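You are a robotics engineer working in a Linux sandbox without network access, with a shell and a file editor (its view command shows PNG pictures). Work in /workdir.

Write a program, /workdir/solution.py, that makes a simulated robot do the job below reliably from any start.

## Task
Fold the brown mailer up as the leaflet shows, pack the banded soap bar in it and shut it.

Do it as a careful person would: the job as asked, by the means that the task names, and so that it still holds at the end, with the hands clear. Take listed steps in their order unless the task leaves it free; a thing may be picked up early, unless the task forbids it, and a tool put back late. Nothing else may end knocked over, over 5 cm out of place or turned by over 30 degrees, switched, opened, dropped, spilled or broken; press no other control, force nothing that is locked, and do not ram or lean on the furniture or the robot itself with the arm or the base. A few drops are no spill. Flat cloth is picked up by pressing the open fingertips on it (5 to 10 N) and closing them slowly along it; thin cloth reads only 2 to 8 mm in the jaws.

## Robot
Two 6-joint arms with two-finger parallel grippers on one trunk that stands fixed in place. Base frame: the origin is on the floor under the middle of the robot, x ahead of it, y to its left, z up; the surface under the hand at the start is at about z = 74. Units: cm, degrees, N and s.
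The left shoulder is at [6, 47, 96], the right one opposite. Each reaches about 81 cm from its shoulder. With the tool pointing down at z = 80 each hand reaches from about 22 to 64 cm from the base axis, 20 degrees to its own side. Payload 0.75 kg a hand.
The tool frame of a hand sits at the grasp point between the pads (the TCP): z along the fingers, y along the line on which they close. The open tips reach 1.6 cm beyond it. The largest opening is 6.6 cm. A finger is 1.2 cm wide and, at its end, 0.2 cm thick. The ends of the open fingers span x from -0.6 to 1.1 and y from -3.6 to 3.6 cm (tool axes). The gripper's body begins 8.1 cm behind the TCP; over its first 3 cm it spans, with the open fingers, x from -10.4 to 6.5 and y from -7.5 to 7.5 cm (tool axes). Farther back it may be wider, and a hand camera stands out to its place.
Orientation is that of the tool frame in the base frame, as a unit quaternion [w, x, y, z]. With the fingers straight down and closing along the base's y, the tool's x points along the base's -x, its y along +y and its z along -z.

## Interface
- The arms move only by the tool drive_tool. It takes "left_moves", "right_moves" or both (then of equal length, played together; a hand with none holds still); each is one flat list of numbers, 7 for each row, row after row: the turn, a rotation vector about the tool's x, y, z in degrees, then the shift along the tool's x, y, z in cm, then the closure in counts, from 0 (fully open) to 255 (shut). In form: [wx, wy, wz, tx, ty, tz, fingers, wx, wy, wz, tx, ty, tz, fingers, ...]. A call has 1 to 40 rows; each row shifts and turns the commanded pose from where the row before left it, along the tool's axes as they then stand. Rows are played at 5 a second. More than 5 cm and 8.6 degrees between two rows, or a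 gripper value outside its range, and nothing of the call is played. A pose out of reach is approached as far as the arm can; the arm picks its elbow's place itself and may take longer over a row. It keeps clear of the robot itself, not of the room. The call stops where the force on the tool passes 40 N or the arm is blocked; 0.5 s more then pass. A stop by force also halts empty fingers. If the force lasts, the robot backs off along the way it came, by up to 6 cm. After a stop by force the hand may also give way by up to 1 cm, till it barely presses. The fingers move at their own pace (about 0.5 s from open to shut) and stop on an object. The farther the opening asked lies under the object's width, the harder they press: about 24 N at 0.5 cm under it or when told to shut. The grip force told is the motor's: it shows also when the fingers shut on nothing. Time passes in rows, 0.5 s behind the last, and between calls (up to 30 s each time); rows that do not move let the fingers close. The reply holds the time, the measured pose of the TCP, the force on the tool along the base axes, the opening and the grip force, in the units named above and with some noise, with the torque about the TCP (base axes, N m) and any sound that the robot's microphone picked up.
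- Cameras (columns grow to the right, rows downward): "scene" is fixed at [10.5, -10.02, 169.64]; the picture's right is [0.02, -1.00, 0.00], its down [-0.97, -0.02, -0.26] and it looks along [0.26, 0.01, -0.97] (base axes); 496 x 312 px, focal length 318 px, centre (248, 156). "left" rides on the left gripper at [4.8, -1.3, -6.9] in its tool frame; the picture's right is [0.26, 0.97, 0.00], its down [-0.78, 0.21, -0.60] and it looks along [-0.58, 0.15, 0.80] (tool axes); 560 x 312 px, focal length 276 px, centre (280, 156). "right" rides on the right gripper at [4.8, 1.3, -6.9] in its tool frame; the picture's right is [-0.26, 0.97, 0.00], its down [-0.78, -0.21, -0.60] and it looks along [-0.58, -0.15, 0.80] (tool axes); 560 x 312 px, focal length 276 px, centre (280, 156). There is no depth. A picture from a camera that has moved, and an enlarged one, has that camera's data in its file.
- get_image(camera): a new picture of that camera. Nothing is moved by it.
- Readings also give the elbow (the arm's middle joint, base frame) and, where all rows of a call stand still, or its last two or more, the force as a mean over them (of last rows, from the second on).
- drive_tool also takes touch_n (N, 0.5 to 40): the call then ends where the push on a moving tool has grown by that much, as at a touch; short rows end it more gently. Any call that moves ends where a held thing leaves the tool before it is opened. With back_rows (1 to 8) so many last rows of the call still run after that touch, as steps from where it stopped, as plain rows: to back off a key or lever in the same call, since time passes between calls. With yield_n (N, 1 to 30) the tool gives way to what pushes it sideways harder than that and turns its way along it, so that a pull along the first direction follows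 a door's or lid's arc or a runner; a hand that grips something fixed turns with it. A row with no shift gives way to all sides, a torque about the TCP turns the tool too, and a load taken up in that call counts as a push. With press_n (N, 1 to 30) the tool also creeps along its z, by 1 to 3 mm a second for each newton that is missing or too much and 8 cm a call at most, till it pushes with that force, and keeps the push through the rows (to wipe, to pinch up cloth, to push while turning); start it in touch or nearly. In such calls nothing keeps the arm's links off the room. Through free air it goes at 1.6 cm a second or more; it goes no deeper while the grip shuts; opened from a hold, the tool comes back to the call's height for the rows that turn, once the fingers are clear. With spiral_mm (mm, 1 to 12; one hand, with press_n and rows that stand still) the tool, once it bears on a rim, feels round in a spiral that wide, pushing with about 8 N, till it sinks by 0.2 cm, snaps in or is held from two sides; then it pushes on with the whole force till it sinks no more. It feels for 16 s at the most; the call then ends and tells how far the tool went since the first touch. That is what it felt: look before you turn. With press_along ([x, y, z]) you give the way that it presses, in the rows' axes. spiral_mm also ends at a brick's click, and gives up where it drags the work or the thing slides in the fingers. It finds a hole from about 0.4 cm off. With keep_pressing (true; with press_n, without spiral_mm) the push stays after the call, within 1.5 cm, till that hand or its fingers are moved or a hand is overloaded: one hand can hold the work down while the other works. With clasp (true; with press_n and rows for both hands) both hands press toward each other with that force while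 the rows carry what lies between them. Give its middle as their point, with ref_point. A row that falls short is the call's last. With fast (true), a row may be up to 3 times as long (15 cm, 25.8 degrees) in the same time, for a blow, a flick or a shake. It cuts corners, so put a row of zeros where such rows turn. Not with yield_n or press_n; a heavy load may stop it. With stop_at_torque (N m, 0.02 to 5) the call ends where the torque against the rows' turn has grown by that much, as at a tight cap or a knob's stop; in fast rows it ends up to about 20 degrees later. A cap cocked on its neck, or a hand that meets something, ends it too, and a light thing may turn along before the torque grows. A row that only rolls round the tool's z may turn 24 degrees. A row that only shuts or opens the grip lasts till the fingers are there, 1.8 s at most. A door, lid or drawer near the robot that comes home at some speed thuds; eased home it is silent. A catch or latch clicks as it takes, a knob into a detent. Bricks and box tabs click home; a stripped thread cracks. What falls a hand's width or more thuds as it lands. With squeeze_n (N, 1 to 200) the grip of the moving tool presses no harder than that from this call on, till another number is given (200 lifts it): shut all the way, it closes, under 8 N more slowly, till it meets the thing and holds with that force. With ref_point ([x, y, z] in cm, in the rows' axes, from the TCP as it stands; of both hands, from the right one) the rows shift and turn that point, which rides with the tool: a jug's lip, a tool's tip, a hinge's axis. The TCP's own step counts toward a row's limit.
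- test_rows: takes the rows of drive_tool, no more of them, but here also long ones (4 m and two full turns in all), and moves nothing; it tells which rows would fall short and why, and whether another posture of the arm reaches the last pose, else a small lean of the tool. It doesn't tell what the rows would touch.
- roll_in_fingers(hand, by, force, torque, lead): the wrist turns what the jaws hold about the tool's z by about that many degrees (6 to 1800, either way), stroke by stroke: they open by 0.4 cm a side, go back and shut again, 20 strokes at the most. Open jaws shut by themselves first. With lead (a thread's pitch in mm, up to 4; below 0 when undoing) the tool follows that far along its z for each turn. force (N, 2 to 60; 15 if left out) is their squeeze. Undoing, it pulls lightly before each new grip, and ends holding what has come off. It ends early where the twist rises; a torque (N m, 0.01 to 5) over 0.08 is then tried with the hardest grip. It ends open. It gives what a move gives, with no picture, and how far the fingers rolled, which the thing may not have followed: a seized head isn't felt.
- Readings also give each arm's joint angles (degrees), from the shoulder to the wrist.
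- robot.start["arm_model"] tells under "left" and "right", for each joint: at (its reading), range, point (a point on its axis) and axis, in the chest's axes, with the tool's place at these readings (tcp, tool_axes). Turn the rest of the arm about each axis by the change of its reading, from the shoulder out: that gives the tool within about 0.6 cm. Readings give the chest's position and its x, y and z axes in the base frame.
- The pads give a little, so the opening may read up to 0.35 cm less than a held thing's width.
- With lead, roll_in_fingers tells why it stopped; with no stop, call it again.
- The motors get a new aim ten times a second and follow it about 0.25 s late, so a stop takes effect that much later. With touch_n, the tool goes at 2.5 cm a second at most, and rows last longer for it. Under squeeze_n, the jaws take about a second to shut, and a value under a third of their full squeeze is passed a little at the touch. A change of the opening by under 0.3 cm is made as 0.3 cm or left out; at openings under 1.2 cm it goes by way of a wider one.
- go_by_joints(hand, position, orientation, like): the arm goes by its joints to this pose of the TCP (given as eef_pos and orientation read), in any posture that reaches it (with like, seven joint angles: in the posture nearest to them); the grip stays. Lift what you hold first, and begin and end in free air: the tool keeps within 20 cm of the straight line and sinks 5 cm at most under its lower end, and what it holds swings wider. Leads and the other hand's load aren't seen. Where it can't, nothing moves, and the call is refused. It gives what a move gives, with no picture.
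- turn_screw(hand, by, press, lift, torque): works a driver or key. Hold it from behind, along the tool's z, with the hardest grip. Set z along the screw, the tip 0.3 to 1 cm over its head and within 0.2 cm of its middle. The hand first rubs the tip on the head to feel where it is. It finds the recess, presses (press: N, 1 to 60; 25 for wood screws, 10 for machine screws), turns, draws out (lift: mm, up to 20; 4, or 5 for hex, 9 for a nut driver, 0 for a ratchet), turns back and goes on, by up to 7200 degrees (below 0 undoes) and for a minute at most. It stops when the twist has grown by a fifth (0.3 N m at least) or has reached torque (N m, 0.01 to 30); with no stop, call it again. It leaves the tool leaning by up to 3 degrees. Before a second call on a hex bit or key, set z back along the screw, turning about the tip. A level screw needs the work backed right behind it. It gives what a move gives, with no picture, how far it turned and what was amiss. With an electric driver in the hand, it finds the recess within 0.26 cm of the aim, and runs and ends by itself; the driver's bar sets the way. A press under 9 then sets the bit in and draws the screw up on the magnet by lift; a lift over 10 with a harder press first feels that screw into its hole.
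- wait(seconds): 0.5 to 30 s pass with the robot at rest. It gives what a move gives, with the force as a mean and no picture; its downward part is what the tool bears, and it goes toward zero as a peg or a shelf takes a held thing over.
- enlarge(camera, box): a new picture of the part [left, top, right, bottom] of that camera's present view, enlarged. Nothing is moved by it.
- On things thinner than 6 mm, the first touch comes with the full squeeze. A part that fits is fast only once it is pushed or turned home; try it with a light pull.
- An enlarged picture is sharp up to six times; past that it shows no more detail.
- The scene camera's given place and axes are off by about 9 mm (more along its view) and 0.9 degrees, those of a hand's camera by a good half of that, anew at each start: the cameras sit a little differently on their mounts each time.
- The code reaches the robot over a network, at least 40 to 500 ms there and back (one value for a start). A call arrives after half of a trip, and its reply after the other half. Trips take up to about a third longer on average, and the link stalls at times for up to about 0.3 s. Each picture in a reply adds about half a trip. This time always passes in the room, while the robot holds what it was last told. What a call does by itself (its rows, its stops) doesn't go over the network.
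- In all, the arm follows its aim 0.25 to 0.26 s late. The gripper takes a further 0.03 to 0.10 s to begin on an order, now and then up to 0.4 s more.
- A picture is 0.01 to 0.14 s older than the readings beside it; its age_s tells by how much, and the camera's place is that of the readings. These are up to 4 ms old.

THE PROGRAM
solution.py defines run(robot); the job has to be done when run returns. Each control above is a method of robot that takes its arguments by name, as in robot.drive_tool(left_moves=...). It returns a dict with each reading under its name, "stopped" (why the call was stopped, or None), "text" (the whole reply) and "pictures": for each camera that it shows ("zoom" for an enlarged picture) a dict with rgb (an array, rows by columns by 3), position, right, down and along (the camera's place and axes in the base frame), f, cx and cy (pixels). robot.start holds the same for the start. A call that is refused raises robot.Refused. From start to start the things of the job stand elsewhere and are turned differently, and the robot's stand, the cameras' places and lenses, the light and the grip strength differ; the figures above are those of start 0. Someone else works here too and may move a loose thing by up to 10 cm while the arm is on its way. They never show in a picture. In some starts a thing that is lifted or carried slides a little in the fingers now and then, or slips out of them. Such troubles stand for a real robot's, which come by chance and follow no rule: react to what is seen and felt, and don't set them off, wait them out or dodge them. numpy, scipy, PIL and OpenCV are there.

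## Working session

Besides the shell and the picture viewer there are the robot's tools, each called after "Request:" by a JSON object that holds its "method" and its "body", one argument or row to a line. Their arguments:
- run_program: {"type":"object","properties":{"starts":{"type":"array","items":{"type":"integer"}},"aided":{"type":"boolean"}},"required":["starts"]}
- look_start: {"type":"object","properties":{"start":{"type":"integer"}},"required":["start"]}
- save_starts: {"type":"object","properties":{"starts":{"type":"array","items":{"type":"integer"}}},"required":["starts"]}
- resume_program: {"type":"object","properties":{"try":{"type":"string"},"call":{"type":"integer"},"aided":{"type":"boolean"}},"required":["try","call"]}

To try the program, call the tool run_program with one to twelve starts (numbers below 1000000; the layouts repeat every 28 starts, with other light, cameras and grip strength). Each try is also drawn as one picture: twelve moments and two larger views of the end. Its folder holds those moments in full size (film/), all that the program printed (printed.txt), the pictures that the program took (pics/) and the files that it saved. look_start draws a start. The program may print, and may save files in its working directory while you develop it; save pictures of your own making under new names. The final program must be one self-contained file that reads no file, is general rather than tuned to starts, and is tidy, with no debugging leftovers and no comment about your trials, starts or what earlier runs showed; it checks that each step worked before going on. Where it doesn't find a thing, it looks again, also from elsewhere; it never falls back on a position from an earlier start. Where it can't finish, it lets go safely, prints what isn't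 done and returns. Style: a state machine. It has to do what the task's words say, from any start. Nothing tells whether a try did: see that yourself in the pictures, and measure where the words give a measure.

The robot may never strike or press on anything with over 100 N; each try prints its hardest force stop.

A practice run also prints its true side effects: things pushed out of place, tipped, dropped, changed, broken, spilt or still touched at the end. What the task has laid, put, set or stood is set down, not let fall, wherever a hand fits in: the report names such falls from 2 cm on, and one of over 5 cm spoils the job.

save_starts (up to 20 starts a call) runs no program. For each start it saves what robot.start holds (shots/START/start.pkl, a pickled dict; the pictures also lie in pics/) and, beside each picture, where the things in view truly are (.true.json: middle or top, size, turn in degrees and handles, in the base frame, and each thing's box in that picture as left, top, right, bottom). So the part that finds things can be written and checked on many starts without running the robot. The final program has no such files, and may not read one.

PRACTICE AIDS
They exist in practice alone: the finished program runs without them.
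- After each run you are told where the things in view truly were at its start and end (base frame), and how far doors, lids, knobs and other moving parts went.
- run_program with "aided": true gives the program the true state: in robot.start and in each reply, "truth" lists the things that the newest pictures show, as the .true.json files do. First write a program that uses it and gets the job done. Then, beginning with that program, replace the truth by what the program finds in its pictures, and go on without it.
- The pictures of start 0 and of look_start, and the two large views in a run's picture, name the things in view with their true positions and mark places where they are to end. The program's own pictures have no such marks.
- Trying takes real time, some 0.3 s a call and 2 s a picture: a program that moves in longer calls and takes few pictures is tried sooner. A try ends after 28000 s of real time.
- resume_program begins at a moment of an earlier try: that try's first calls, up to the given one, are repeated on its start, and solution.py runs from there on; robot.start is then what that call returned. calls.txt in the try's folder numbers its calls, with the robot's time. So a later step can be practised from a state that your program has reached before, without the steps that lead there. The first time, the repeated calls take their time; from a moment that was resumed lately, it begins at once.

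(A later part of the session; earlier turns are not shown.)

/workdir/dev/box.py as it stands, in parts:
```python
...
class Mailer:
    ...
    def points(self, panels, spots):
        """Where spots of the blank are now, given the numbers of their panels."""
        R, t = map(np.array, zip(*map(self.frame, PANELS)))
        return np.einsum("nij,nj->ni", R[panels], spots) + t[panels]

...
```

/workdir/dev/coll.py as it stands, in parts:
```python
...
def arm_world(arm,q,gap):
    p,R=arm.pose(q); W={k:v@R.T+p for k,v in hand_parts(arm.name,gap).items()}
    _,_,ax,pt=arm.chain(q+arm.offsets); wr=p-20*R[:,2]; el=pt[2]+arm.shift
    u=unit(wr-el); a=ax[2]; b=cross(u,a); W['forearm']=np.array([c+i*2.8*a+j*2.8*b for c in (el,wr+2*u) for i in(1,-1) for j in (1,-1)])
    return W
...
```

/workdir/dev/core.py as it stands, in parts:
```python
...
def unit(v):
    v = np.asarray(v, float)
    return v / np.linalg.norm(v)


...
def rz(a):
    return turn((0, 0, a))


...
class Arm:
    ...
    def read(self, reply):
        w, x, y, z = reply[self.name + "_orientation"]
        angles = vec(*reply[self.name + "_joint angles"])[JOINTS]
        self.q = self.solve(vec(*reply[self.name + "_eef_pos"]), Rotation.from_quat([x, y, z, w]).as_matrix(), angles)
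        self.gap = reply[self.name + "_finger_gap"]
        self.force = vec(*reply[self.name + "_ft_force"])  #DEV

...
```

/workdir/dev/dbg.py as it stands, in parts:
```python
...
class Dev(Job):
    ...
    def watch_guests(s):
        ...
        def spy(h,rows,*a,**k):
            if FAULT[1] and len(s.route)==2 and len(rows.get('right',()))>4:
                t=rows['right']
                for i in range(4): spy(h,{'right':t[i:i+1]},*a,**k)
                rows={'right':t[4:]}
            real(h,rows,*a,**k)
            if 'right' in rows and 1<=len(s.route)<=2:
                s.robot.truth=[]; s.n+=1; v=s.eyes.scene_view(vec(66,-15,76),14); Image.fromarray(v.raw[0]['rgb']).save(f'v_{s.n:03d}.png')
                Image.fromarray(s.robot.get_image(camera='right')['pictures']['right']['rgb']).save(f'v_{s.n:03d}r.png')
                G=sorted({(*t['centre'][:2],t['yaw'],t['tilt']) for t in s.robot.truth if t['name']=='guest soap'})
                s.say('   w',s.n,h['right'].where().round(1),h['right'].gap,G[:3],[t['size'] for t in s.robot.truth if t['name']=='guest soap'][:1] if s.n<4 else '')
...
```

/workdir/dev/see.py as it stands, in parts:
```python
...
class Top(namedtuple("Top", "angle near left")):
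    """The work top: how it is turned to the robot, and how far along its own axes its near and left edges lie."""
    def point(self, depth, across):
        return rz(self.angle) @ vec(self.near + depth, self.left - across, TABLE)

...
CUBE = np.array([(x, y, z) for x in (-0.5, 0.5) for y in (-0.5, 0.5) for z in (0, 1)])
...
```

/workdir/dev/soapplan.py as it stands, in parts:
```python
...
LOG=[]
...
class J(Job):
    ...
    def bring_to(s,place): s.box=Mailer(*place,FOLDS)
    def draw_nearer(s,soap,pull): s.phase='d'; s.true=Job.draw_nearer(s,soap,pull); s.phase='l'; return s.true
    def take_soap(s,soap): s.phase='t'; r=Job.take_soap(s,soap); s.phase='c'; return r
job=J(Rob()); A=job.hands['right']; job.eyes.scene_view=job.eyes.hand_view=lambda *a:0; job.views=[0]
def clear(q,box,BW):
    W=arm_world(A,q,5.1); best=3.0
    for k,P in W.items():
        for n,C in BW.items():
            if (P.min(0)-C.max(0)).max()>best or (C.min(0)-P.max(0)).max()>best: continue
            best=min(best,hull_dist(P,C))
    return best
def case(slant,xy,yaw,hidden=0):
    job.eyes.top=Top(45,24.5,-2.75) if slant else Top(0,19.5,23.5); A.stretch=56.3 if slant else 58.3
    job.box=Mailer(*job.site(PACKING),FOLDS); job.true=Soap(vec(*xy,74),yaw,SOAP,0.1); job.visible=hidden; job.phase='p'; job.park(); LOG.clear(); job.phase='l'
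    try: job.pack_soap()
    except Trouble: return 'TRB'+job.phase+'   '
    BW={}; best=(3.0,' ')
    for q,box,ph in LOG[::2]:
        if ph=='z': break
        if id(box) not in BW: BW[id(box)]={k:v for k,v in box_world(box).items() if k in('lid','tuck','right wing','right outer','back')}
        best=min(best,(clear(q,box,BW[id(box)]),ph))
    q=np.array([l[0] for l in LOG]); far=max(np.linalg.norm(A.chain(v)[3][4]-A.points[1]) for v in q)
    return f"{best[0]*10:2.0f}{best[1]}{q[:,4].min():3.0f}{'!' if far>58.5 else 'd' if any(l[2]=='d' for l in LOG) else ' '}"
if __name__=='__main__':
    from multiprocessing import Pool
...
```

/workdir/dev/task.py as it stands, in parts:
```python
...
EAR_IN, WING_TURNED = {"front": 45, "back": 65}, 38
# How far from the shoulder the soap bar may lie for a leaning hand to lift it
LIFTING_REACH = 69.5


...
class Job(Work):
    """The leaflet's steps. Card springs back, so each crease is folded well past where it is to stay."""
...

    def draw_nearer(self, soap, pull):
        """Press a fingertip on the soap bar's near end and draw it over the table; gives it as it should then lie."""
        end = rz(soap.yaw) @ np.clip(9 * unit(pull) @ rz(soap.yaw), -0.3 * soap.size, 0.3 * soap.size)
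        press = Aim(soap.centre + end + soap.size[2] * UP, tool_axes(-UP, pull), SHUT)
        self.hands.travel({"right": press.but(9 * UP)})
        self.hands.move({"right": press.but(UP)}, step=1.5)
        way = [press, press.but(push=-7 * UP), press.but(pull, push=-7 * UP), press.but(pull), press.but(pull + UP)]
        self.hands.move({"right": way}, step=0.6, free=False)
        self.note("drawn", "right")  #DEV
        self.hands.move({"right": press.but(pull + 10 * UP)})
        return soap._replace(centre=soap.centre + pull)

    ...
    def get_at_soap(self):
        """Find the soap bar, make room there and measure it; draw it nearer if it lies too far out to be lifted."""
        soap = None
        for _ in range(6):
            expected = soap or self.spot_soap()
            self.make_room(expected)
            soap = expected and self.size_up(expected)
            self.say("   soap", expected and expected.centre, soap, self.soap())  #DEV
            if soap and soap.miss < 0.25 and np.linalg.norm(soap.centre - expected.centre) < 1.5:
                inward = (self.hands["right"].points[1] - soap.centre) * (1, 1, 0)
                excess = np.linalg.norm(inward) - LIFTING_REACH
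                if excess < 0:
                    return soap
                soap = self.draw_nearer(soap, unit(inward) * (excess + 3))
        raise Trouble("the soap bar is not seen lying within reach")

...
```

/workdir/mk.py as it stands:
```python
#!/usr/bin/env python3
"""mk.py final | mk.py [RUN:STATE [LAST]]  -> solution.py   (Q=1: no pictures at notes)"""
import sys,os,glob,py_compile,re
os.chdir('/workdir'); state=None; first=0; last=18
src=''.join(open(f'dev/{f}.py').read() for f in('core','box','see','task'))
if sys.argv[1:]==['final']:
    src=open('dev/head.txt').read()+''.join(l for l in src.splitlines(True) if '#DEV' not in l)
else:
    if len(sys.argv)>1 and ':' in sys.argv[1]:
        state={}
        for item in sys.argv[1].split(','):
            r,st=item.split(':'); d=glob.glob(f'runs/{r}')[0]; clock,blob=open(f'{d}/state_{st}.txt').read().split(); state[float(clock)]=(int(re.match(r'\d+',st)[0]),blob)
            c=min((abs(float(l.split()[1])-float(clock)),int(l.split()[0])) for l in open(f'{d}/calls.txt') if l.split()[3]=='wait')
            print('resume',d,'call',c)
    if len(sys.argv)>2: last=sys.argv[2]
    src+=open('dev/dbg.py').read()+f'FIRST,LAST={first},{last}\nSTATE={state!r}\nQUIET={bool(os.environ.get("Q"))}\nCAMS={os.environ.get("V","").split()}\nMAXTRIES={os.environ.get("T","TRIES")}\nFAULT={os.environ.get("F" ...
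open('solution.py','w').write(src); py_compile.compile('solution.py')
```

```bash
cd /workdir; ./mk.py final; cat $(ls -d runs/*_start503 | tail -1)/out.txt | cut -c1-220
```

```text
[1] look 892s [36.   8.6 -9.8] fit 0.93 back=89 front=89 lid=-42 | off [-0.2  0.3  0.2]  
== 12 pack the soap bar 
   soap [ 64.55 -11.93  74.  ] Soap(centre=array([ 64.51, -11.68,  74.  ]), yaw=51.88704713030549, size=array([10.5,  5.1,  3. ]), miss=0.07667581192120887) (array([  64.4,  -12.1, -128. ]), 75.5, 0)
   w 2 [ 64.7 -11.5  75.6] 5.06 [(66.2, -21.1, -41.0, 6), (70.6, -17.1, -47.0, 0), (74.8, -12.9, -43.0, 0)] [[5.4, 2.4, 5.4]]
   w 3 [ 64.4 -11.8  75.6] 5.04 [(66.1, -21.3, -41.0, 0), (70.6, -17.1, -47.0, 0), (74.8, -12.9, -43.0, 0)] [[5.4, 2.4, 5.4]]
   gap 5.04
   w 4 [ 62.2 -11.9  75.6] 5.04 [(65.5, -21.5, -38.0, 0), (70.6, -17.1, -47.0, 0), (74.8, -12.9, -43.0, 0)] 
   w 5 [ 60.5 -12.6  76.1] 5.04 [(65.5, -21.5, -38.0, 0), (70.6, -17.1, -47.0, 0), (74.8, -12.9, -43.0, 0)] 
   w 6 [ 58.5 -12.7  76.3] 5.04 [(65.5, -21.5, -38.0, 0), (70.6, -17.1, -47.0, 0), (74.8, -12.9, -43.0, 0)] 
   w 7 [ 56.5 -12.8  76.6] 5.04 [(65.5, -21.5, -38.0, 0), (70.6, -17.1, -47.0, 0), (74.8, -12.9, -43.0, 0)] 
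   w 8 [ 31.5 -10.3  77.1] 5.04 [(65.5, -21.5, -38.0, 0)] 
   gap 5.04
   confirm [-0.02 -0.06  0.06] 0.91
   gap 5.04
   gap 5.04
   confirm [-0.02 -0.08 -0.01] 0.77
   gap 5.04
  . down r miss [-0.   0.   0.4] F [ -5 -10   2] gap 5.04
[9] look 948s [ 35.7   8.6 -10.5] fit 0.95 back=89 front=89 lid=-41 | off [-0.2  0.3  0.5]  
RESULT 13 952s
```

```bash
cd /workdir; cp dev/task.py old/task_152.py; cat > /tmp/scan2.py <<'E'
import sys
src=open('/workdir/dev/soapplan.py').read().split("if __name__")[0]
src=src.replace("Top(45,24.5,-2.75)","Top(45,24.5,-1.5)")
src=src.replace("    BW={}; best=(3.0,' ')\n","    BW={}; best=(3.0,' '); gbest=min((clear(q,0,GUESTS,6.2 if ph=='t' else 0 if ph=='d' else 5.1),ph) for q,_,ph in LOG if ph in 'dtc')\n")
src=src.replace("def clear(q,box,BW):\n    W=arm_world(A,q,5.1)","def clear(q,box,BW,gap=5.1):\n    W=arm_world(A,q,gap)")
src=src.replace("""{q[:,4].min():3.0f}""","""{gbest[0]*10:3.0f}{gbest[1]}{q[:,4].min():3.0f}""")
exec(src)
GUESTS={i:CUBE*(5.4,2.4,5.4)@rz(a).T+(x,y,74) for i,(x,y,a) in enumerate(((62.1,-25.6,-42),(66.3,-21.4,-42),(70.6,-17.1,-47),(74.8,-12.9,-43)))}
from multiprocessing import Pool
print('L15',case(1,(62.3,-13.3),25),'L27',case(1,(64.4,-12.1),52))
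for yaw in (25,52):
    xs,ys=(58,61,64,67,70),(-12,-9,-6,-3)
    print('yaw',yaw,'(mailer mm, guests mm, least q5) y=',ys)
    with Pool(2) as p: r=p.starmap(case,[(1,(x,y),yaw) for x in xs for y in ys])
    for i,x in enumerate(xs): print(f'x={x}',' | '.join(r[i*len(ys):][:len(ys)]))
E
OMP_NUM_THREADS=1 python3 /tmp/scan2.py
python3 - <<'E'
p='/workdir/dev/task.py'; s=open(p).read()
def rep(a,b):
    global s
    assert s.count(a)==1,a
    s=s.replace(a,b)
rep('''# How far from the shoulder the soap bar may lie for a leaning hand to lift it
LIFTING_REACH = 69.5
''','''# How far from the shoulder the soap bar may lie to be lifted; farther out the hand leans so low that it grazes things nearby
LIFTING_REACH = 66.5
''')
rep('''    def draw_nearer(self, soap, pull):
        """Press a fingertip on the soap bar's near end and draw it over the table; gives it as it should then lie."""
''','''    def draw_nearer(self, soap):
        """Press a fingertip on the soap bar's near end and draw it to the free spot beside the mailer; gives it as it should then lie."""
        pull = self.eyes.top.point(8.5, 48) - soap.centre
''')
rep('''                inward = (self.hands["right"].points[1] - soap.centre) * (1, 1, 0)
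                excess = np.linalg.norm(inward) - LIFTING_REACH
                if excess < 0:
                    return soap
                soap = self.draw_nearer(soap, unit(inward) * (excess + 3))
''','''                if np.linalg.norm((soap.centre - self.hands["right"].points[1])[:2]) < LIFTING_REACH:
                    return soap
                soap = self.draw_nearer(soap)
''')
open(p,'w').write(s)
p='/workdir/dev/soapplan.py'; s=open(p).read()
rep("def draw_nearer(s,soap,pull): s.phase='d'; s.true=Job.draw_nearer(s,soap,pull)","def draw_nearer(s,soap): s.phase='d'; s.true=Job.draw_nearer(s,soap)")
open(p,'w').write(s)
E
echo NEW; OMP_NUM_THREADS=1 python3 /tmp/scan2.py
```

```text
L15 30  12t 22  L27 30   0t 19 
yaw 25 (mailer mm, guests mm, least q5) y= (-12, -9, -6, -3)
x=58 30  30c 31  | 28c 30c 25  | 16c 30c 22  |  0c 30c 16 
x=61 30  29t 22  | 30  30c 21  | 23c 30c 15  | 10c 30c 21d
x=64 30  13t 17  | 30  30c 13  | 30  30c 22d | 21c 30c 21d
x=67 30   0t 21d | 30  22t 21d | 21c 30c 20d | 29d 30c 17d
x=70 30   0t 21d | 30   9t 20d | 30  24d 17d | TRBd   
yaw 52 (mailer mm, guests mm, least q5) y= (-12, -9, -6, -3)
x=58 30  30c 29  | 30  30c 23  | 30  30c 23  | 17c 30c 17 
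x=61 30  17t 20  | 30  30c 22  | 30  30c 16  | 26d 30c 23d
x=64 30   0t 19  | 30  13t 14  | 30  30c 22d | 30d 30c 23d
x=67 30   0t 19d | 30   7t 19d | 30  27t 19d | 27d 30c 17d
x=70 30   0t 19d | 30   0t 19d | 30  14t 16d | TRBd   
NEW
L15 30  12t 22  L27 30  30c 27d
yaw 25 (mailer mm, guests mm, least q5) y= (-12, -9, -6, -3)
x=58 30  30c 31  | 28c 30c 25  | 16c 30c 22  | 29d 30c 29d
x=61 30  29t 22  | 30  30c 29d | 30  30c 29d | 30  30c 29d
x=64 30  30c 29d | 30  30c 29d | 30  30c 29d | 30  30c 29d
x=67 30  30c 29d | 30  30c 29d | 30  30c 24d | 28d 30c 18d
x=70 30  30c 29d | 30  30c 23d | 30  30c 18d | TRBd   
yaw 52 (mailer mm, guests mm, least q5) y= (-12, -9, -6, -3)
x=58 30  30c 29  | 30  30c 23  | 30  30c 23  | 30d 30c 27d
x=61 30  17t 20  | 30  30c 27d | 30  30c 27d | 30  30c 27d
x=64 30  30c 27d | 30  30c 27d | 30  30c 27d | 30  30c 27d
x=67 30  30c 27d | 30  30c 27d | 30  30c 25d | 27d 30c 18d
x=70 30  18d 27d | 30  30c 23d | 30  30c 17d | TRBd   
```

```bash
cd /workdir; sed -i "s/if 'right' in rows and 1<=len(s.route)<=2:/if 'right' in rows and (h['right'].where()[0]>50 and h['right'].where()[2]<77.5 or len(s.route)==2):/" dev/dbg.py; Q=1 F="('watch',0)" ./mk.py 155_start503:12 12 | tail -1; ls -d runs/*_start447 runs/*_start419 runs/*_start475; grep -n "enlarge" runs/151_start475/calls.txt | awk '{if ($1+0==p+1) print prev, "|", $0; p=$1+0; prev=$0}'
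```

```text
resume runs/155_start503 call (208.8, 110)
runs/141_start419
runs/145_start447
runs/151_start475
50:50 115.5 s enlarge | 51:51 124.0 s enlarge
407:407 1033.5 s enlarge | 408:408 1035.4 s enlarge
```

Request:
{"method": "resume_program", "body": {
  "try": "155_start503",
  "call": 410,
  "aided": true
}}

```text
start 503: the program ran to its end; ended at 1000 s after 77 calls; force stops 0; side effects: none; picture: runs/159_start503/film.png
truly, at the start (base frame, cm): brown mailer middle [39.6, 7.7, 74.1], turned -55.0 degrees; banded soap bar middle [64.4, -12.1, 75.5], turned -128.0 degrees; brown mailer inside top [40.0, 7.9, 74.3], turned -55.0 degrees; brown mailer left outer wall middle [33.0, 17.2, 74.1], turned to -0.0 degrees (shut 90.0, open 0.0); brown mailer left front ear middle [27.1, 12.1, 74.1], turned to -0.0 degrees (shut 90.0, open 0.0); brown mailer left wall top middle [31.2, 19.7, 74.1], turned to -0.0 degrees (shut 90.0, open 0.0); brown mailer left inner wall middle [29.5, 22.2, 74.1], turned to -0.0 degrees (shut 90.0, open 0.0); brown mailer front wall middle [33.2, 3.2, 74.1], turned to 0.0 degrees (shut 90.0, open 0.0); brown mailer left back ear middle [39.9, 20.9, 74.1], turned to 0.0 degrees (shut 90.0, open 0.0); brown mailer back wall middle [46.1, 12.2, 74.1], turned to -0.0 degrees (shut 90.0, open 0.0); brown mailer left lid wing middle [47.0, 24.6, 74.1], turned to 0.0 degrees (shut 90.0, open 0.0); brown mailer right front ear middle [39.4, -5.6, 74.1], turned to -0.0 degrees (shut 90.0, open 0.0); brown mailer lid middle [52.5, 16.6, 74.1], turned to -0.0 degrees (shut 90.0, open 0.0); brown mailer right outer wall middle [46.2, -1.8, 74.1], turned to -0.0 degrees (shut 90.0, open 0.0); brown mailer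 right back ear middle [52.1, 3.3, 74.1], turned to 0.0 degrees (shut 90.0, open 0.0); brown mailer right wall top middle [48.0, -4.4, 74.1], turned to -0.0 degrees (shut 90.0, open 0.0)
truly, at the end (base frame, cm): brown mailer middle [36.3, 11.6, 74.1], turned -98.0 degrees; banded soap bar middle [36.6, 12.2, 75.8], turned -100.0 degrees; brown mailer inside top [36.7, 11.5, 74.3], turned -98.0 degrees; brown mailer left wall top middle [37.6, 20.0, 79.7], turned to 80.5 degrees (shut 90.0, open 0.0); brown mailer left lid wing middle [46.2, 19.9, 83.5], turned to 0.1 degrees (shut 90.0, open 0.0); brown mailer left front ear middle [34.6, 20.4, 76.8], turned to 89.4 degrees (shut 90.0, open 0.0); brown mailer right lid wing middle [43.3, 0.7, 83.5], turned to 1.2 degrees (shut 90.0, open 0.0); brown mailer left outer wall middle [37.6, 20.3, 76.9], turned to 89.6 degrees (shut 90.0, open 0.0); brown mailer left inner wall middle [37.5, 19.6, 77.1], turned to 98.7 degrees (shut 90.0, open 0.0); brown mailer left back ear middle [40.5, 19.6, 76.8], turned to 89.4 degrees (shut 90.0, open 0.0); brown mailer right wall top middle [35.1, 3.1, 79.7], turned to 81.7 degrees (shut 90.0, open 0.0); brown mailer lid middle [44.8, 10.3, 83.4], turned to -39.8 degrees (shut 90.0, open 0.0); brown mailer front wall middle [31.2, 12.3, 76.9], turned to 89.0 degrees (shut 90.0, open 0.0); brown mailer right outer wall middle [35.0, 2.8, 76.9], turned to 89.5 degrees (shut 90.0, open 0.0); brown mailer tuck flap middle [49.5, 9.6, 89.0], turned to 0.5 degrees (shut 90.0, open 0.0); brown mailer right inner wall middle [35.1, 3.5, 77.1], turned to 97.5 degrees (shut 90.0, open 0.0)
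truly, parts that move: brown mailer left outer wall turns from 90 (shut) to 0 (open) degrees: -0 at the start, -0 to 89.6 on the way, 89.6 at the end; brown mailer left front ear turns from 90 (shut) to 0 (open) degrees: -0 at the start, -0 to 89.4 on the way, 89.4 at the end; brown mailer left wall top turns from 90 (shut) to 0 (open) degrees: -0 at the start, -0 to 80.5 on the way, 80.5 at the end; brown mailer left inner wall turns from 90 (shut) to 0 (open) degrees: -0 at the start, -0 to 98.7 on the way, 98.7 at the end; brown mailer front wall turns from 90 (shut) to 0 (open) degrees: 0 at the start, 0 to 89.3 on the way, 89 at the end; brown mailer left back ear turns from 90 (shut) to 0 (open) degrees: 0 at the start, 0 to 89.4 on the way, 89.4 at the end; brown mailer back wall turns from 90 (shut) to 0 (open) degrees: -0 at the start, -0 to 89.2 on the way, 88.9 at the end; brown mailer left lid wing turns from 90 (shut) to 0 (open) degrees: 0 at the start, 0 to 0.1 on the way, 0.1 at the end
```

```bash
cd /workdir; cp final_152.py solution.py; cat $(ls -d runs/*_start503 | tail -1)/out.txt | cut -c1-250
```

```text
[1] look 892s [36.   8.6 -9.8] fit 0.93 back=89 front=89 lid=-42 | off [-0.2  0.3  0.2]  
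== 12 pack the soap bar 
   w 2 [ 64.  -12.4  74.6] 6.6 [(66.3, -21.4, -42.0, 0), (70.6, -17.1, -47.0, 0), (74.8, -12.9, -43.0, 0)] [[5.4, 2.4, 5.4]]
   soap [ 64.55 -11.93  74.  ] Soap(centre=array([ 64.47, -11.68,  74.  ]), yaw=52.32256559049591, size=array([10.5,  5.1,  3. ]), miss=0.05270065219017847) (array([  64.4,  -12.1, -128. ]), 75.5, 0)
   w 3 [ 54.5 -12.8  77.1] 0.0 [(66.3, -21.4, -42.0, 0), (70.6, -17.1, -47.0, 0), (74.8, -12.9, -43.0, 0)] [[5.4, 2.4, 5.4]]
  . drawn r miss [-0.4  0.1 -0.9] F [ 9  7 -2] gap 0.0 q [38 55 54 -9 61 45] dq [ 0.3  1.  -0.2  0.   0.2  0.1]
   confirm [-0.02  0.19  0.12] 0.94
[4] look 942s [36.5 12.3 -9.6] fit 0.93 back=89 front=89 lid=-41 | off [-0.2  0.3  0.4]  
   w 5 [ 57.9 -11.5  76. ] 6.6 [(66.3, -21.4, -42.0, 0), (70.6, -17.1, -47.0, 0)] 
   soap [ 57.98 -11.31  74.  ] Soap(centre=array([ 58.76, -12.11,  74.  ]), yaw=47.81617833118864, size=array([10.5,  5.1,  3. ]), miss=0.0711794740712706) (array([  58.7,  -12.5, -132. ]), 75.5, 0)
   w 6 [ 58.8 -12.1  75. ] 6.3 [(66.3, -21.4, -42.0, 0), (70.6, -17.1, -47.0, 0), (74.8, -12.9, -43.0, 0)] 
   w 7 [ 58.7 -12.1  75.1] 5.02 [(66.3, -21.4, -42.0, 0), (70.6, -17.1, -47.0, 0), (74.8, -12.9, -43.0, 0)] 
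   w 8 [ 58.5 -12.3  75.5] 5.02 [(66.3, -21.4, -42.0, 0), (70.6, -17.1, -47.0, 0), (74.8, -12.9, -43.0, 0)] 
   gap 5.02
   w 9 [32.1 -7.  76.7] 5.02 [(66.3, -21.4, -42.0, 0)] 
   gap 5.02
   confirm [ 0.03 -0.04  0.  ] 0.87
   gap 5.02
   gap 5.02
   confirm [ 0.03 -0.01 -0.08] 0.81
   gap 5.02
  . down r miss [ 0.2 -0.2  0. ] F [ -9 -17   3] gap 5.02
[10] look 997s [36.1 11.9 -8.4] fit 0.92 back=89 front=89 lid=-40 | off [-0.2  0.3 -0.4]  
RESULT 13 1000s
```

```bash
cd /workdir && ls && diff old/task_152.py dev/task.py; cmp solution.py final_152.py; cat mk.py | head -60
```

```text
__pycache__
dev
ed.py
final_130.py
final_141.py
final_145.py
final_151.py
final_152.py
geo1.py
last.sh
mf.sh
mk.py
mk.sh
mock.py
old
pics
pry.sh
rect.py
res.py
runs
sheet.py
shots
solution.py
start0
258,259c258,259
< # How far from the shoulder the soap bar may lie for a leaning hand to lift it
< LIFTING_REACH = 69.5
---
> # How far from the shoulder the soap bar may lie to be lifted; farther out the hand leans so low that it grazes things nearby
> LIFTING_REACH = 66.5
641,642c641,643
<     def draw_nearer(self, soap, pull):
<         """Press a fingertip on the soap bar's near end and draw it over the table; gives it as it should then lie."""
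---
>     def draw_nearer(self, soap):
>         """Press a fingertip on the soap bar's near end and draw it to the free spot beside the mailer; gives it as it should then lie."""
>         pull = self.eyes.top.point(8.5, 48) - soap.centre
668,670c669
<                 inward = (self.hands["right"].points[1] - soap.centre) * (1, 1, 0)
<                 excess = np.linalg.norm(inward) - LIFTING_REACH
<                 if excess < 0:
---
>                 if np.linalg.norm((soap.centre - self.hands["right"].points[1])[:2]) < LIFTING_REACH:
672c671
<                 soap = self.draw_nearer(soap, unit(inward) * (excess + 3))
---
>                 soap = self.draw_nearer(soap)
#!/usr/bin/env python3
"""mk.py final | mk.py [RUN:STATE [LAST]]  -> solution.py   (Q=1: no pictures at notes)"""
import sys,os,glob,py_compile,re
os.chdir('/workdir'); state=None; first=0; last=18
src=''.join(open(f'dev/{f}.py').read() for f in('core','box','see','task'))
if sys.argv[1:]==['final']:
    src=open('dev/head.txt').read()+''.join(l for l in src.splitlines(True) if '#DEV' not in l)
else:
    if len(sys.argv)>1 and ':' in sys.argv[1]:
        state={}
        for item in sys.argv[1].split(','):
            r,st=item.split(':'); d=glob.glob(f'runs/{r}')[0]; clock,blob=open(f'{d}/state_{st}.txt').read().split(); state[float(clock)]=(int(re.match(r'\d+',st)[0]),blob)
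            c=min((abs(float(l.split()[1])-float(clock)),int(l.split()[0])) for l in open(f'{d}/calls.txt') if l.split()[3]=='wait')
            print('resume',d,'call',c)
    if len(sys.argv)>2: last=sys.argv[2]
    src+=open('dev/dbg.py').read()+f'FIRST,LAST={first},{last}\nSTATE={state!r}\nQUIET={bool(os.environ.get("Q"))}\nCAMS={os.environ.get("V","").split()}\nMAXTRIES={os.environ.get("T","TRIES")}\nFAULT={os.environ.get("F")}\n'
open('solution.py','w').write(src); py_compile.compile('solution.py')
```

```bash
cd /workdir && ./mk.py final && diff final_152.py solution.py; grep -n "DEV\|open(\|pickle\|truth" solution.py | head; wc -l solution.py; cp solution.py final_160.py
```

```text
1167,1168c1167,1168
< # How far from the shoulder the soap bar may lie for a leaning hand to lift it
< LIFTING_REACH = 69.5
---
> # How far from the shoulder the soap bar may lie to be lifted; farther out the hand leans so low that it grazes things nearby
> LIFTING_REACH = 66.5
1531,1532c1531,1533
<     def draw_nearer(self, soap, pull):
<         """Press a fingertip on the soap bar's near end and draw it over the table; gives it as it should then lie."""
---
>     def draw_nearer(self, soap):
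>         """Press a fingertip on the soap bar's near end and draw it to the free spot beside the mailer; gives it as it should then lie."""
>         pull = self.eyes.top.point(8.5, 48) - soap.centre
1556,1558c1557
<                 inward = (self.hands["right"].points[1] - soap.centre) * (1, 1, 0)
<                 excess = np.linalg.norm(inward) - LIFTING_REACH
<                 if excess < 0:
---
>                 if np.linalg.norm((soap.centre - self.hands["right"].points[1])[:2]) < LIFTING_REACH:
1560c1559
<                 soap = self.draw_nearer(soap, unit(inward) * (excess + 3))
---
>                 soap = self.draw_nearer(soap)
1830 solution.py
```

Request:
{"method": "run_program", "body": {
  "starts": [531,559,587,519,443,444,445,446,448,449,450,451],
  "aided": false
}}

```text
start 531: the program ran to its end; ended at 1225 s after 617 calls; force stops 0; side effects: none; picture: runs/160_start531/film.png
truly, at the start (base frame, cm): brown mailer middle [39.6, 7.7, 74.1], turned -55.0 degrees; banded soap bar middle [64.4, -12.1, 75.5], turned -128.0 degrees; brown mailer inside top [40.0, 7.9, 74.3], turned -55.0 degrees; brown mailer left back ear middle [39.9, 20.9, 74.1], turned to 0.0 degrees (shut 90.0, open 0.0); brown mailer left lid wing middle [47.0, 24.6, 74.1], turned to 0.0 degrees (shut 90.0, open 0.0); brown mailer left outer wall middle [33.0, 17.2, 74.1], turned to -0.0 degrees (shut 90.0, open 0.0); brown mailer left wall top middle [31.2, 19.7, 74.1], turned to -0.0 degrees (shut 90.0, open 0.0); brown mailer left inner wall middle [29.5, 22.2, 74.1], turned to -0.0 degrees (shut 90.0, open 0.0); brown mailer back wall middle [46.1, 12.2, 74.1], turned to -0.0 degrees (shut 90.0, open 0.0); brown mailer lid middle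 [52.5, 16.6, 74.1], turned to -0.0 degrees (shut 90.0, open 0.0); brown mailer tuck flap middle [58.5, 20.8, 74.1], turned to -0.0 degrees (shut 90.0, open 0.0); brown mailer left front ear middle [27.1, 12.1, 74.1], turned to -0.0 degrees (shut 90.0, open 0.0); brown mailer right front ear middle [39.4, -5.6, 74.1], turned to -0.0 degrees (shut 90.0, open 0.0); brown mailer front wall middle [33.2, 3.2, 74.1], turned to 0.0 degrees (shut 90.0, open 0.0); brown mailer right lid wing middle [58.0, 8.7, 74.1], turned to 0.0 degrees (shut 90.0, open 0.0); brown mailer right back ear middle [52.1, 3.3, 74.1], turned to 0.0 degrees (shut 90.0, open 0.0)
truly, at the end (base frame, cm): brown mailer right wall top middle [35.2, -1.5, 79.7], turned to 81.1 degrees (shut 90.0, open 0.0); brown mailer right outer wall middle [35.2, -1.9, 76.9], turned to 89.6 degrees (shut 90.0, open 0.0); brown mailer left wall top middle [37.9, 15.3, 79.7], turned to 83.2 degrees (shut 90.0, open 0.0); brown mailer right inner wall middle [35.3, -1.2, 77.1], turned to 98.1 degrees (shut 90.0, open 0.0); brown mailer right lid wing middle [35.4, -0.8, 77.4], turned to 88.9 degrees (shut 90.0, open 0.0); brown mailer left outer wall middle [38.0, 15.6, 76.9], turned to 89.5 degrees (shut 90.0, open 0.0); brown mailer left inner wall middle [37.8, 14.9, 77.1], turned to 96.0 degrees (shut 90.0, open 0.0); brown mailer lid middle [36.6, 6.9, 79.4], turned to 91.3 degrees (shut 90.0, open 0.0); brown mailer back wall middle [41.6, 6.1, 76.9], turned to 91.4 degrees (shut 90.0, open 0.0); brown mailer front wall middle [31.4, 7.7, 76.9], turned to 89.1 degrees (shut 90.0, open 0.0); guest soap middle [66.3, -21.4, 76.7], turned -42.0 degrees; guest soap middle [70.6, -17.1, 76.7], turned -47.0 degrees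; mailer leaflet middle [77.7, 34.8, 87.3], turned -49.0 degrees; guest soap middle [74.8, -12.9, 76.7], turned -43.0 degrees
truly, parts that move: brown mailer left back ear turns from 90 (shut) to 0 (open) degrees: 0 at the start, -34.5 to 146.7 on the way, 89.5 at the end; brown mailer left lid wing turns from 90 (shut) to 0 (open) degrees: 0 at the start, -0.7 to 164 on the way, 93.1 at the end; brown mailer left outer wall turns from 90 (shut) to 0 (open) degrees: -0 at the start, -0 to 90.5 on the way, 89.5 at the end; brown mailer left wall top turns from 90 (shut) to 0 (open) degrees: -0 at the start, -0 to 98.1 on the way, 83.2 at the end; brown mailer left inner wall turns from 90 (shut) to 0 (open) degrees: -0 at the start, -0 to 110 on the way, 96 at the end; brown mailer back wall turns from 90 (shut) to 0 (open) degrees: -0 at the start, -0 to 149.9 on the way, 91.4 at the end; brown mailer lid turns from 90 (shut) to 0 (open) degrees: -0 at the start, -74.1 to 91.3 on the way, 91.3 at the end; brown mailer tuck flap turns from 90 (shut) to 0 (open) degrees: -0 at the start, -0.3 to 117.5 on the way, 88.2 at the end
the soap bar is packed and the mailer is shut

start 559: the program ran to its end; ended at 1325 s after 654 calls; force stops 0; side effects: none; picture: runs/160_start559/film.png
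truly, at the start (base frame, cm): brown mailer middle [39.6, 7.7, 74.1], turned -55.0 degrees; banded soap bar middle [64.4, -12.1, 75.5], turned -128.0 degrees; brown mailer inside top [40.0, 7.9, 74.3], turned -55.0 degrees; brown mailer left outer wall middle [33.0, 17.2, 74.1], turned to -0.0 degrees (shut 90.0, open 0.0); brown mailer left front ear middle [27.1, 12.1, 74.1], turned to -0.0 degrees (shut 90.0, open 0.0); brown mailer left wall top middle [31.2, 19.7, 74.1], turned to -0.0 degrees (shut 90.0, open 0.0); brown mailer left inner wall middle [29.5, 22.2, 74.1], turned to -0.0 degrees (shut 90.0, open 0.0); brown mailer front wall middle [33.2, 3.2, 74.1], turned to 0.0 degrees (shut 90.0, open 0.0); brown mailer left back ear middle [39.9, 20.9, 74.1], turned to 0.0 degrees (shut 90.0, open 0.0); brown mailer back wall middle [46.1, 12.2, 74.1], turned to -0.0 degrees (shut 90.0, open 0.0); brown mailer left lid wing middle [47.0, 24.6, 74.1], turned to 0.0 degrees (shut 90.0, open 0.0); brown mailer lid middle [52.5, 16.6, 74.1], turned to -0.0 degrees (shut 90.0, open 0.0); brown mailer right front ear middle [39.4, -5.6, 74.1], turned to -0.0 degrees (shut 90.0, open 0.0); brown mailer right outer wall middle [46.2, -1.8, 74.1], turned to -0.0 degrees (shut 90.0, open 0.0); brown mailer right back ear middle [52.1, 3.3, 74.1], turned to 0.0 degrees (shut 90.0, open 0.0); brown mailer right wall top middle [48.0, -4.4, 74.1], turned to -0.0 degrees (shut 90.0, open 0.0)
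truly, at the end (base frame, cm): brown mailer right wall top middle [34.7, -1.5, 79.7], turned to 80.5 degrees (shut 90.0, open 0.0); brown mailer right outer wall middle [34.7, -1.8, 76.9], turned to 89.6 degrees (shut 90.0, open 0.0); brown mailer left wall top middle [37.1, 15.4, 79.7], turned to 83.3 degrees (shut 90.0, open 0.0); brown mailer right inner wall middle [34.8, -1.1, 77.1], turned to 98.7 degrees (shut 90.0, open 0.0); brown mailer right lid wing middle [34.9, -0.6, 77.4], turned to 91.3 degrees (shut 90.0, open 0.0); brown mailer left outer wall middle [37.2, 15.8, 76.9], turned to 89.5 degrees (shut 90.0, open 0.0); brown mailer left inner wall middle [37.1, 15.0, 77.1], turned to 95.9 degrees (shut 90.0, open 0.0); brown mailer lid middle [35.9, 7.0, 79.4], turned to 91.3 degrees (shut 90.0, open 0.0); brown mailer back wall middle [40.9, 6.3, 76.9], turned to 91.3 degrees (shut 90.0, open 0.0); guest soap middle [66.3, -21.4, 76.7], turned -42.0 degrees; brown mailer front wall middle [30.8, 7.7, 76.9], turned to 89.1 degrees (shut 90.0, open 0.0); guest soap middle [70.6, -17.1, 76.7], turned -47.0 degrees; mailer leaflet middle [77.7, 34.8, 87.3], turned -49.0 degrees; guest soap middle [74.8, -12.9, 76.7], turned -43.0 degrees
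truly, parts that move: brown mailer left outer wall turns from 90 (shut) to 0 (open) degrees: -0 at the start, -1.4 to 90.5 on the way, 89.5 at the end; brown mailer left front ear turns from 90 (shut) to 0 (open) degrees: -0 at the start, -10.1 to 147.7 on the way, 89.4 at the end; brown mailer left wall top turns from 90 (shut) to 0 (open) degrees: -0 at the start, -1.5 to 97.9 on the way, 83.3 at the end; brown mailer left inner wall turns from 90 (shut) to 0 (open) degrees: -0 at the start, -1.2 to 110.8 on the way, 95.9 at the end; brown mailer front wall turns from 90 (shut) to 0 (open) degrees: 0 at the start, 0 to 139.6 on the way, 89.1 at the end; brown mailer left back ear turns from 90 (shut) to 0 (open) degrees: 0 at the start, -32.2 to 143.3 on the way, 89.5 at the end; brown mailer back wall turns from 90 (shut) to 0 (open) degrees: -0 at the start, -0 to 149.3 on the way, 91.3 at the end; brown mailer left lid wing turns from 90 (shut) to 0 (open) degrees: 0 at the start, -1.3 to 162.6 on the way, 93.7 at the end
the soap bar is packed and the mailer is shut

start 587: the program ran to its end; ended at 1241 s after 638 calls; force stops 0; side effects: none; picture: runs/160_start587/film.png
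truly, at the start (base frame, cm): brown mailer middle [39.6, 7.7, 74.1], turned -55.0 degrees; banded soap bar middle [64.4, -12.1, 75.5], turned -128.0 degrees; brown mailer inside top [40.0, 7.9, 74.3], turned -55.0 degrees; brown mailer right front ear middle [39.4, -5.6, 74.1], turned to -0.0 degrees (shut 90.0, open 0.0); brown mailer right inner wall middle [49.7, -6.8, 74.1], turned to -0.0 degrees (shut 90.0, open 0.0); brown mailer right wall top middle [48.0, -4.4, 74.1], turned to -0.0 degrees (shut 90.0, open 0.0); brown mailer right outer wall middle [46.2, -1.8, 74.1], turned to -0.0 degrees (shut 90.0, open 0.0); brown mailer left outer wall middle [33.0, 17.2, 74.1], turned to -0.0 degrees (shut 90.0, open 0.0); brown mailer left front ear middle [27.1, 12.1, 74.1], turned to -0.0 degrees (shut 90.0, open 0.0); brown mailer left wall top middle [31.2, 19.7, 74.1], turned to -0.0 degrees (shut 90.0, open 0.0); brown mailer front wall middle [33.2, 3.2, 74.1], turned to 0.0 degrees (shut 90.0, open 0.0); brown mailer left inner wall middle [29.5, 22.2, 74.1], turned to -0.0 degrees (shut 90.0, open 0.0); brown mailer left back ear middle [39.9, 20.9, 74.1], turned to 0.0 degrees (shut 90.0, open 0.0); brown mailer back wall middle [46.1, 12.2, 74.1], turned to -0.0 degrees (shut 90.0, open 0.0); brown mailer right back ear middle [52.1, 3.3, 74.1], turned to 0.0 degrees (shut 90.0, open 0.0); brown mailer left lid wing middle [47.0, 24.6, 74.1], turned to 0.0 degrees (shut 90.0, open 0.0)
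truly, at the end (base frame, cm): brown mailer right wall top middle [34.3, -1.6, 79.7], turned to 80.6 degrees (shut 90.0, open 0.0); brown mailer right outer wall middle [34.2, -1.9, 76.9], turned to 89.6 degrees (shut 90.0, open 0.0); brown mailer left wall top middle [36.9, 15.3, 79.7], turned to 83.8 degrees (shut 90.0, open 0.0); brown mailer right inner wall middle [34.4, -1.2, 77.1], turned to 98.6 degrees (shut 90.0, open 0.0); brown mailer right lid wing middle [34.5, -0.8, 77.4], turned to 90.1 degrees (shut 90.0, open 0.0); brown mailer left outer wall middle [37.0, 15.6, 76.9], turned to 89.5 degrees (shut 90.0, open 0.0); brown mailer left inner wall middle [36.9, 14.9, 77.1], turned to 95.4 degrees (shut 90.0, open 0.0); brown mailer lid middle [35.6, 6.9, 79.4], turned to 91.3 degrees (shut 90.0, open 0.0); brown mailer back wall middle [40.6, 6.1, 76.9], turned to 91.3 degrees (shut 90.0, open 0.0); brown mailer front wall middle [30.5, 7.7, 76.9], turned to 89.1 degrees (shut 90.0, open 0.0); guest soap middle [66.3, -21.4, 76.7], turned -42.0 degrees; guest soap middle [70.6, -17.1, 76.7], turned -47.0 degrees; mailer leaflet middle [77.7, 34.8, 87.3], turned -49.0 degrees; guest soap middle [74.8, -12.9, 76.7], turned -43.0 degrees
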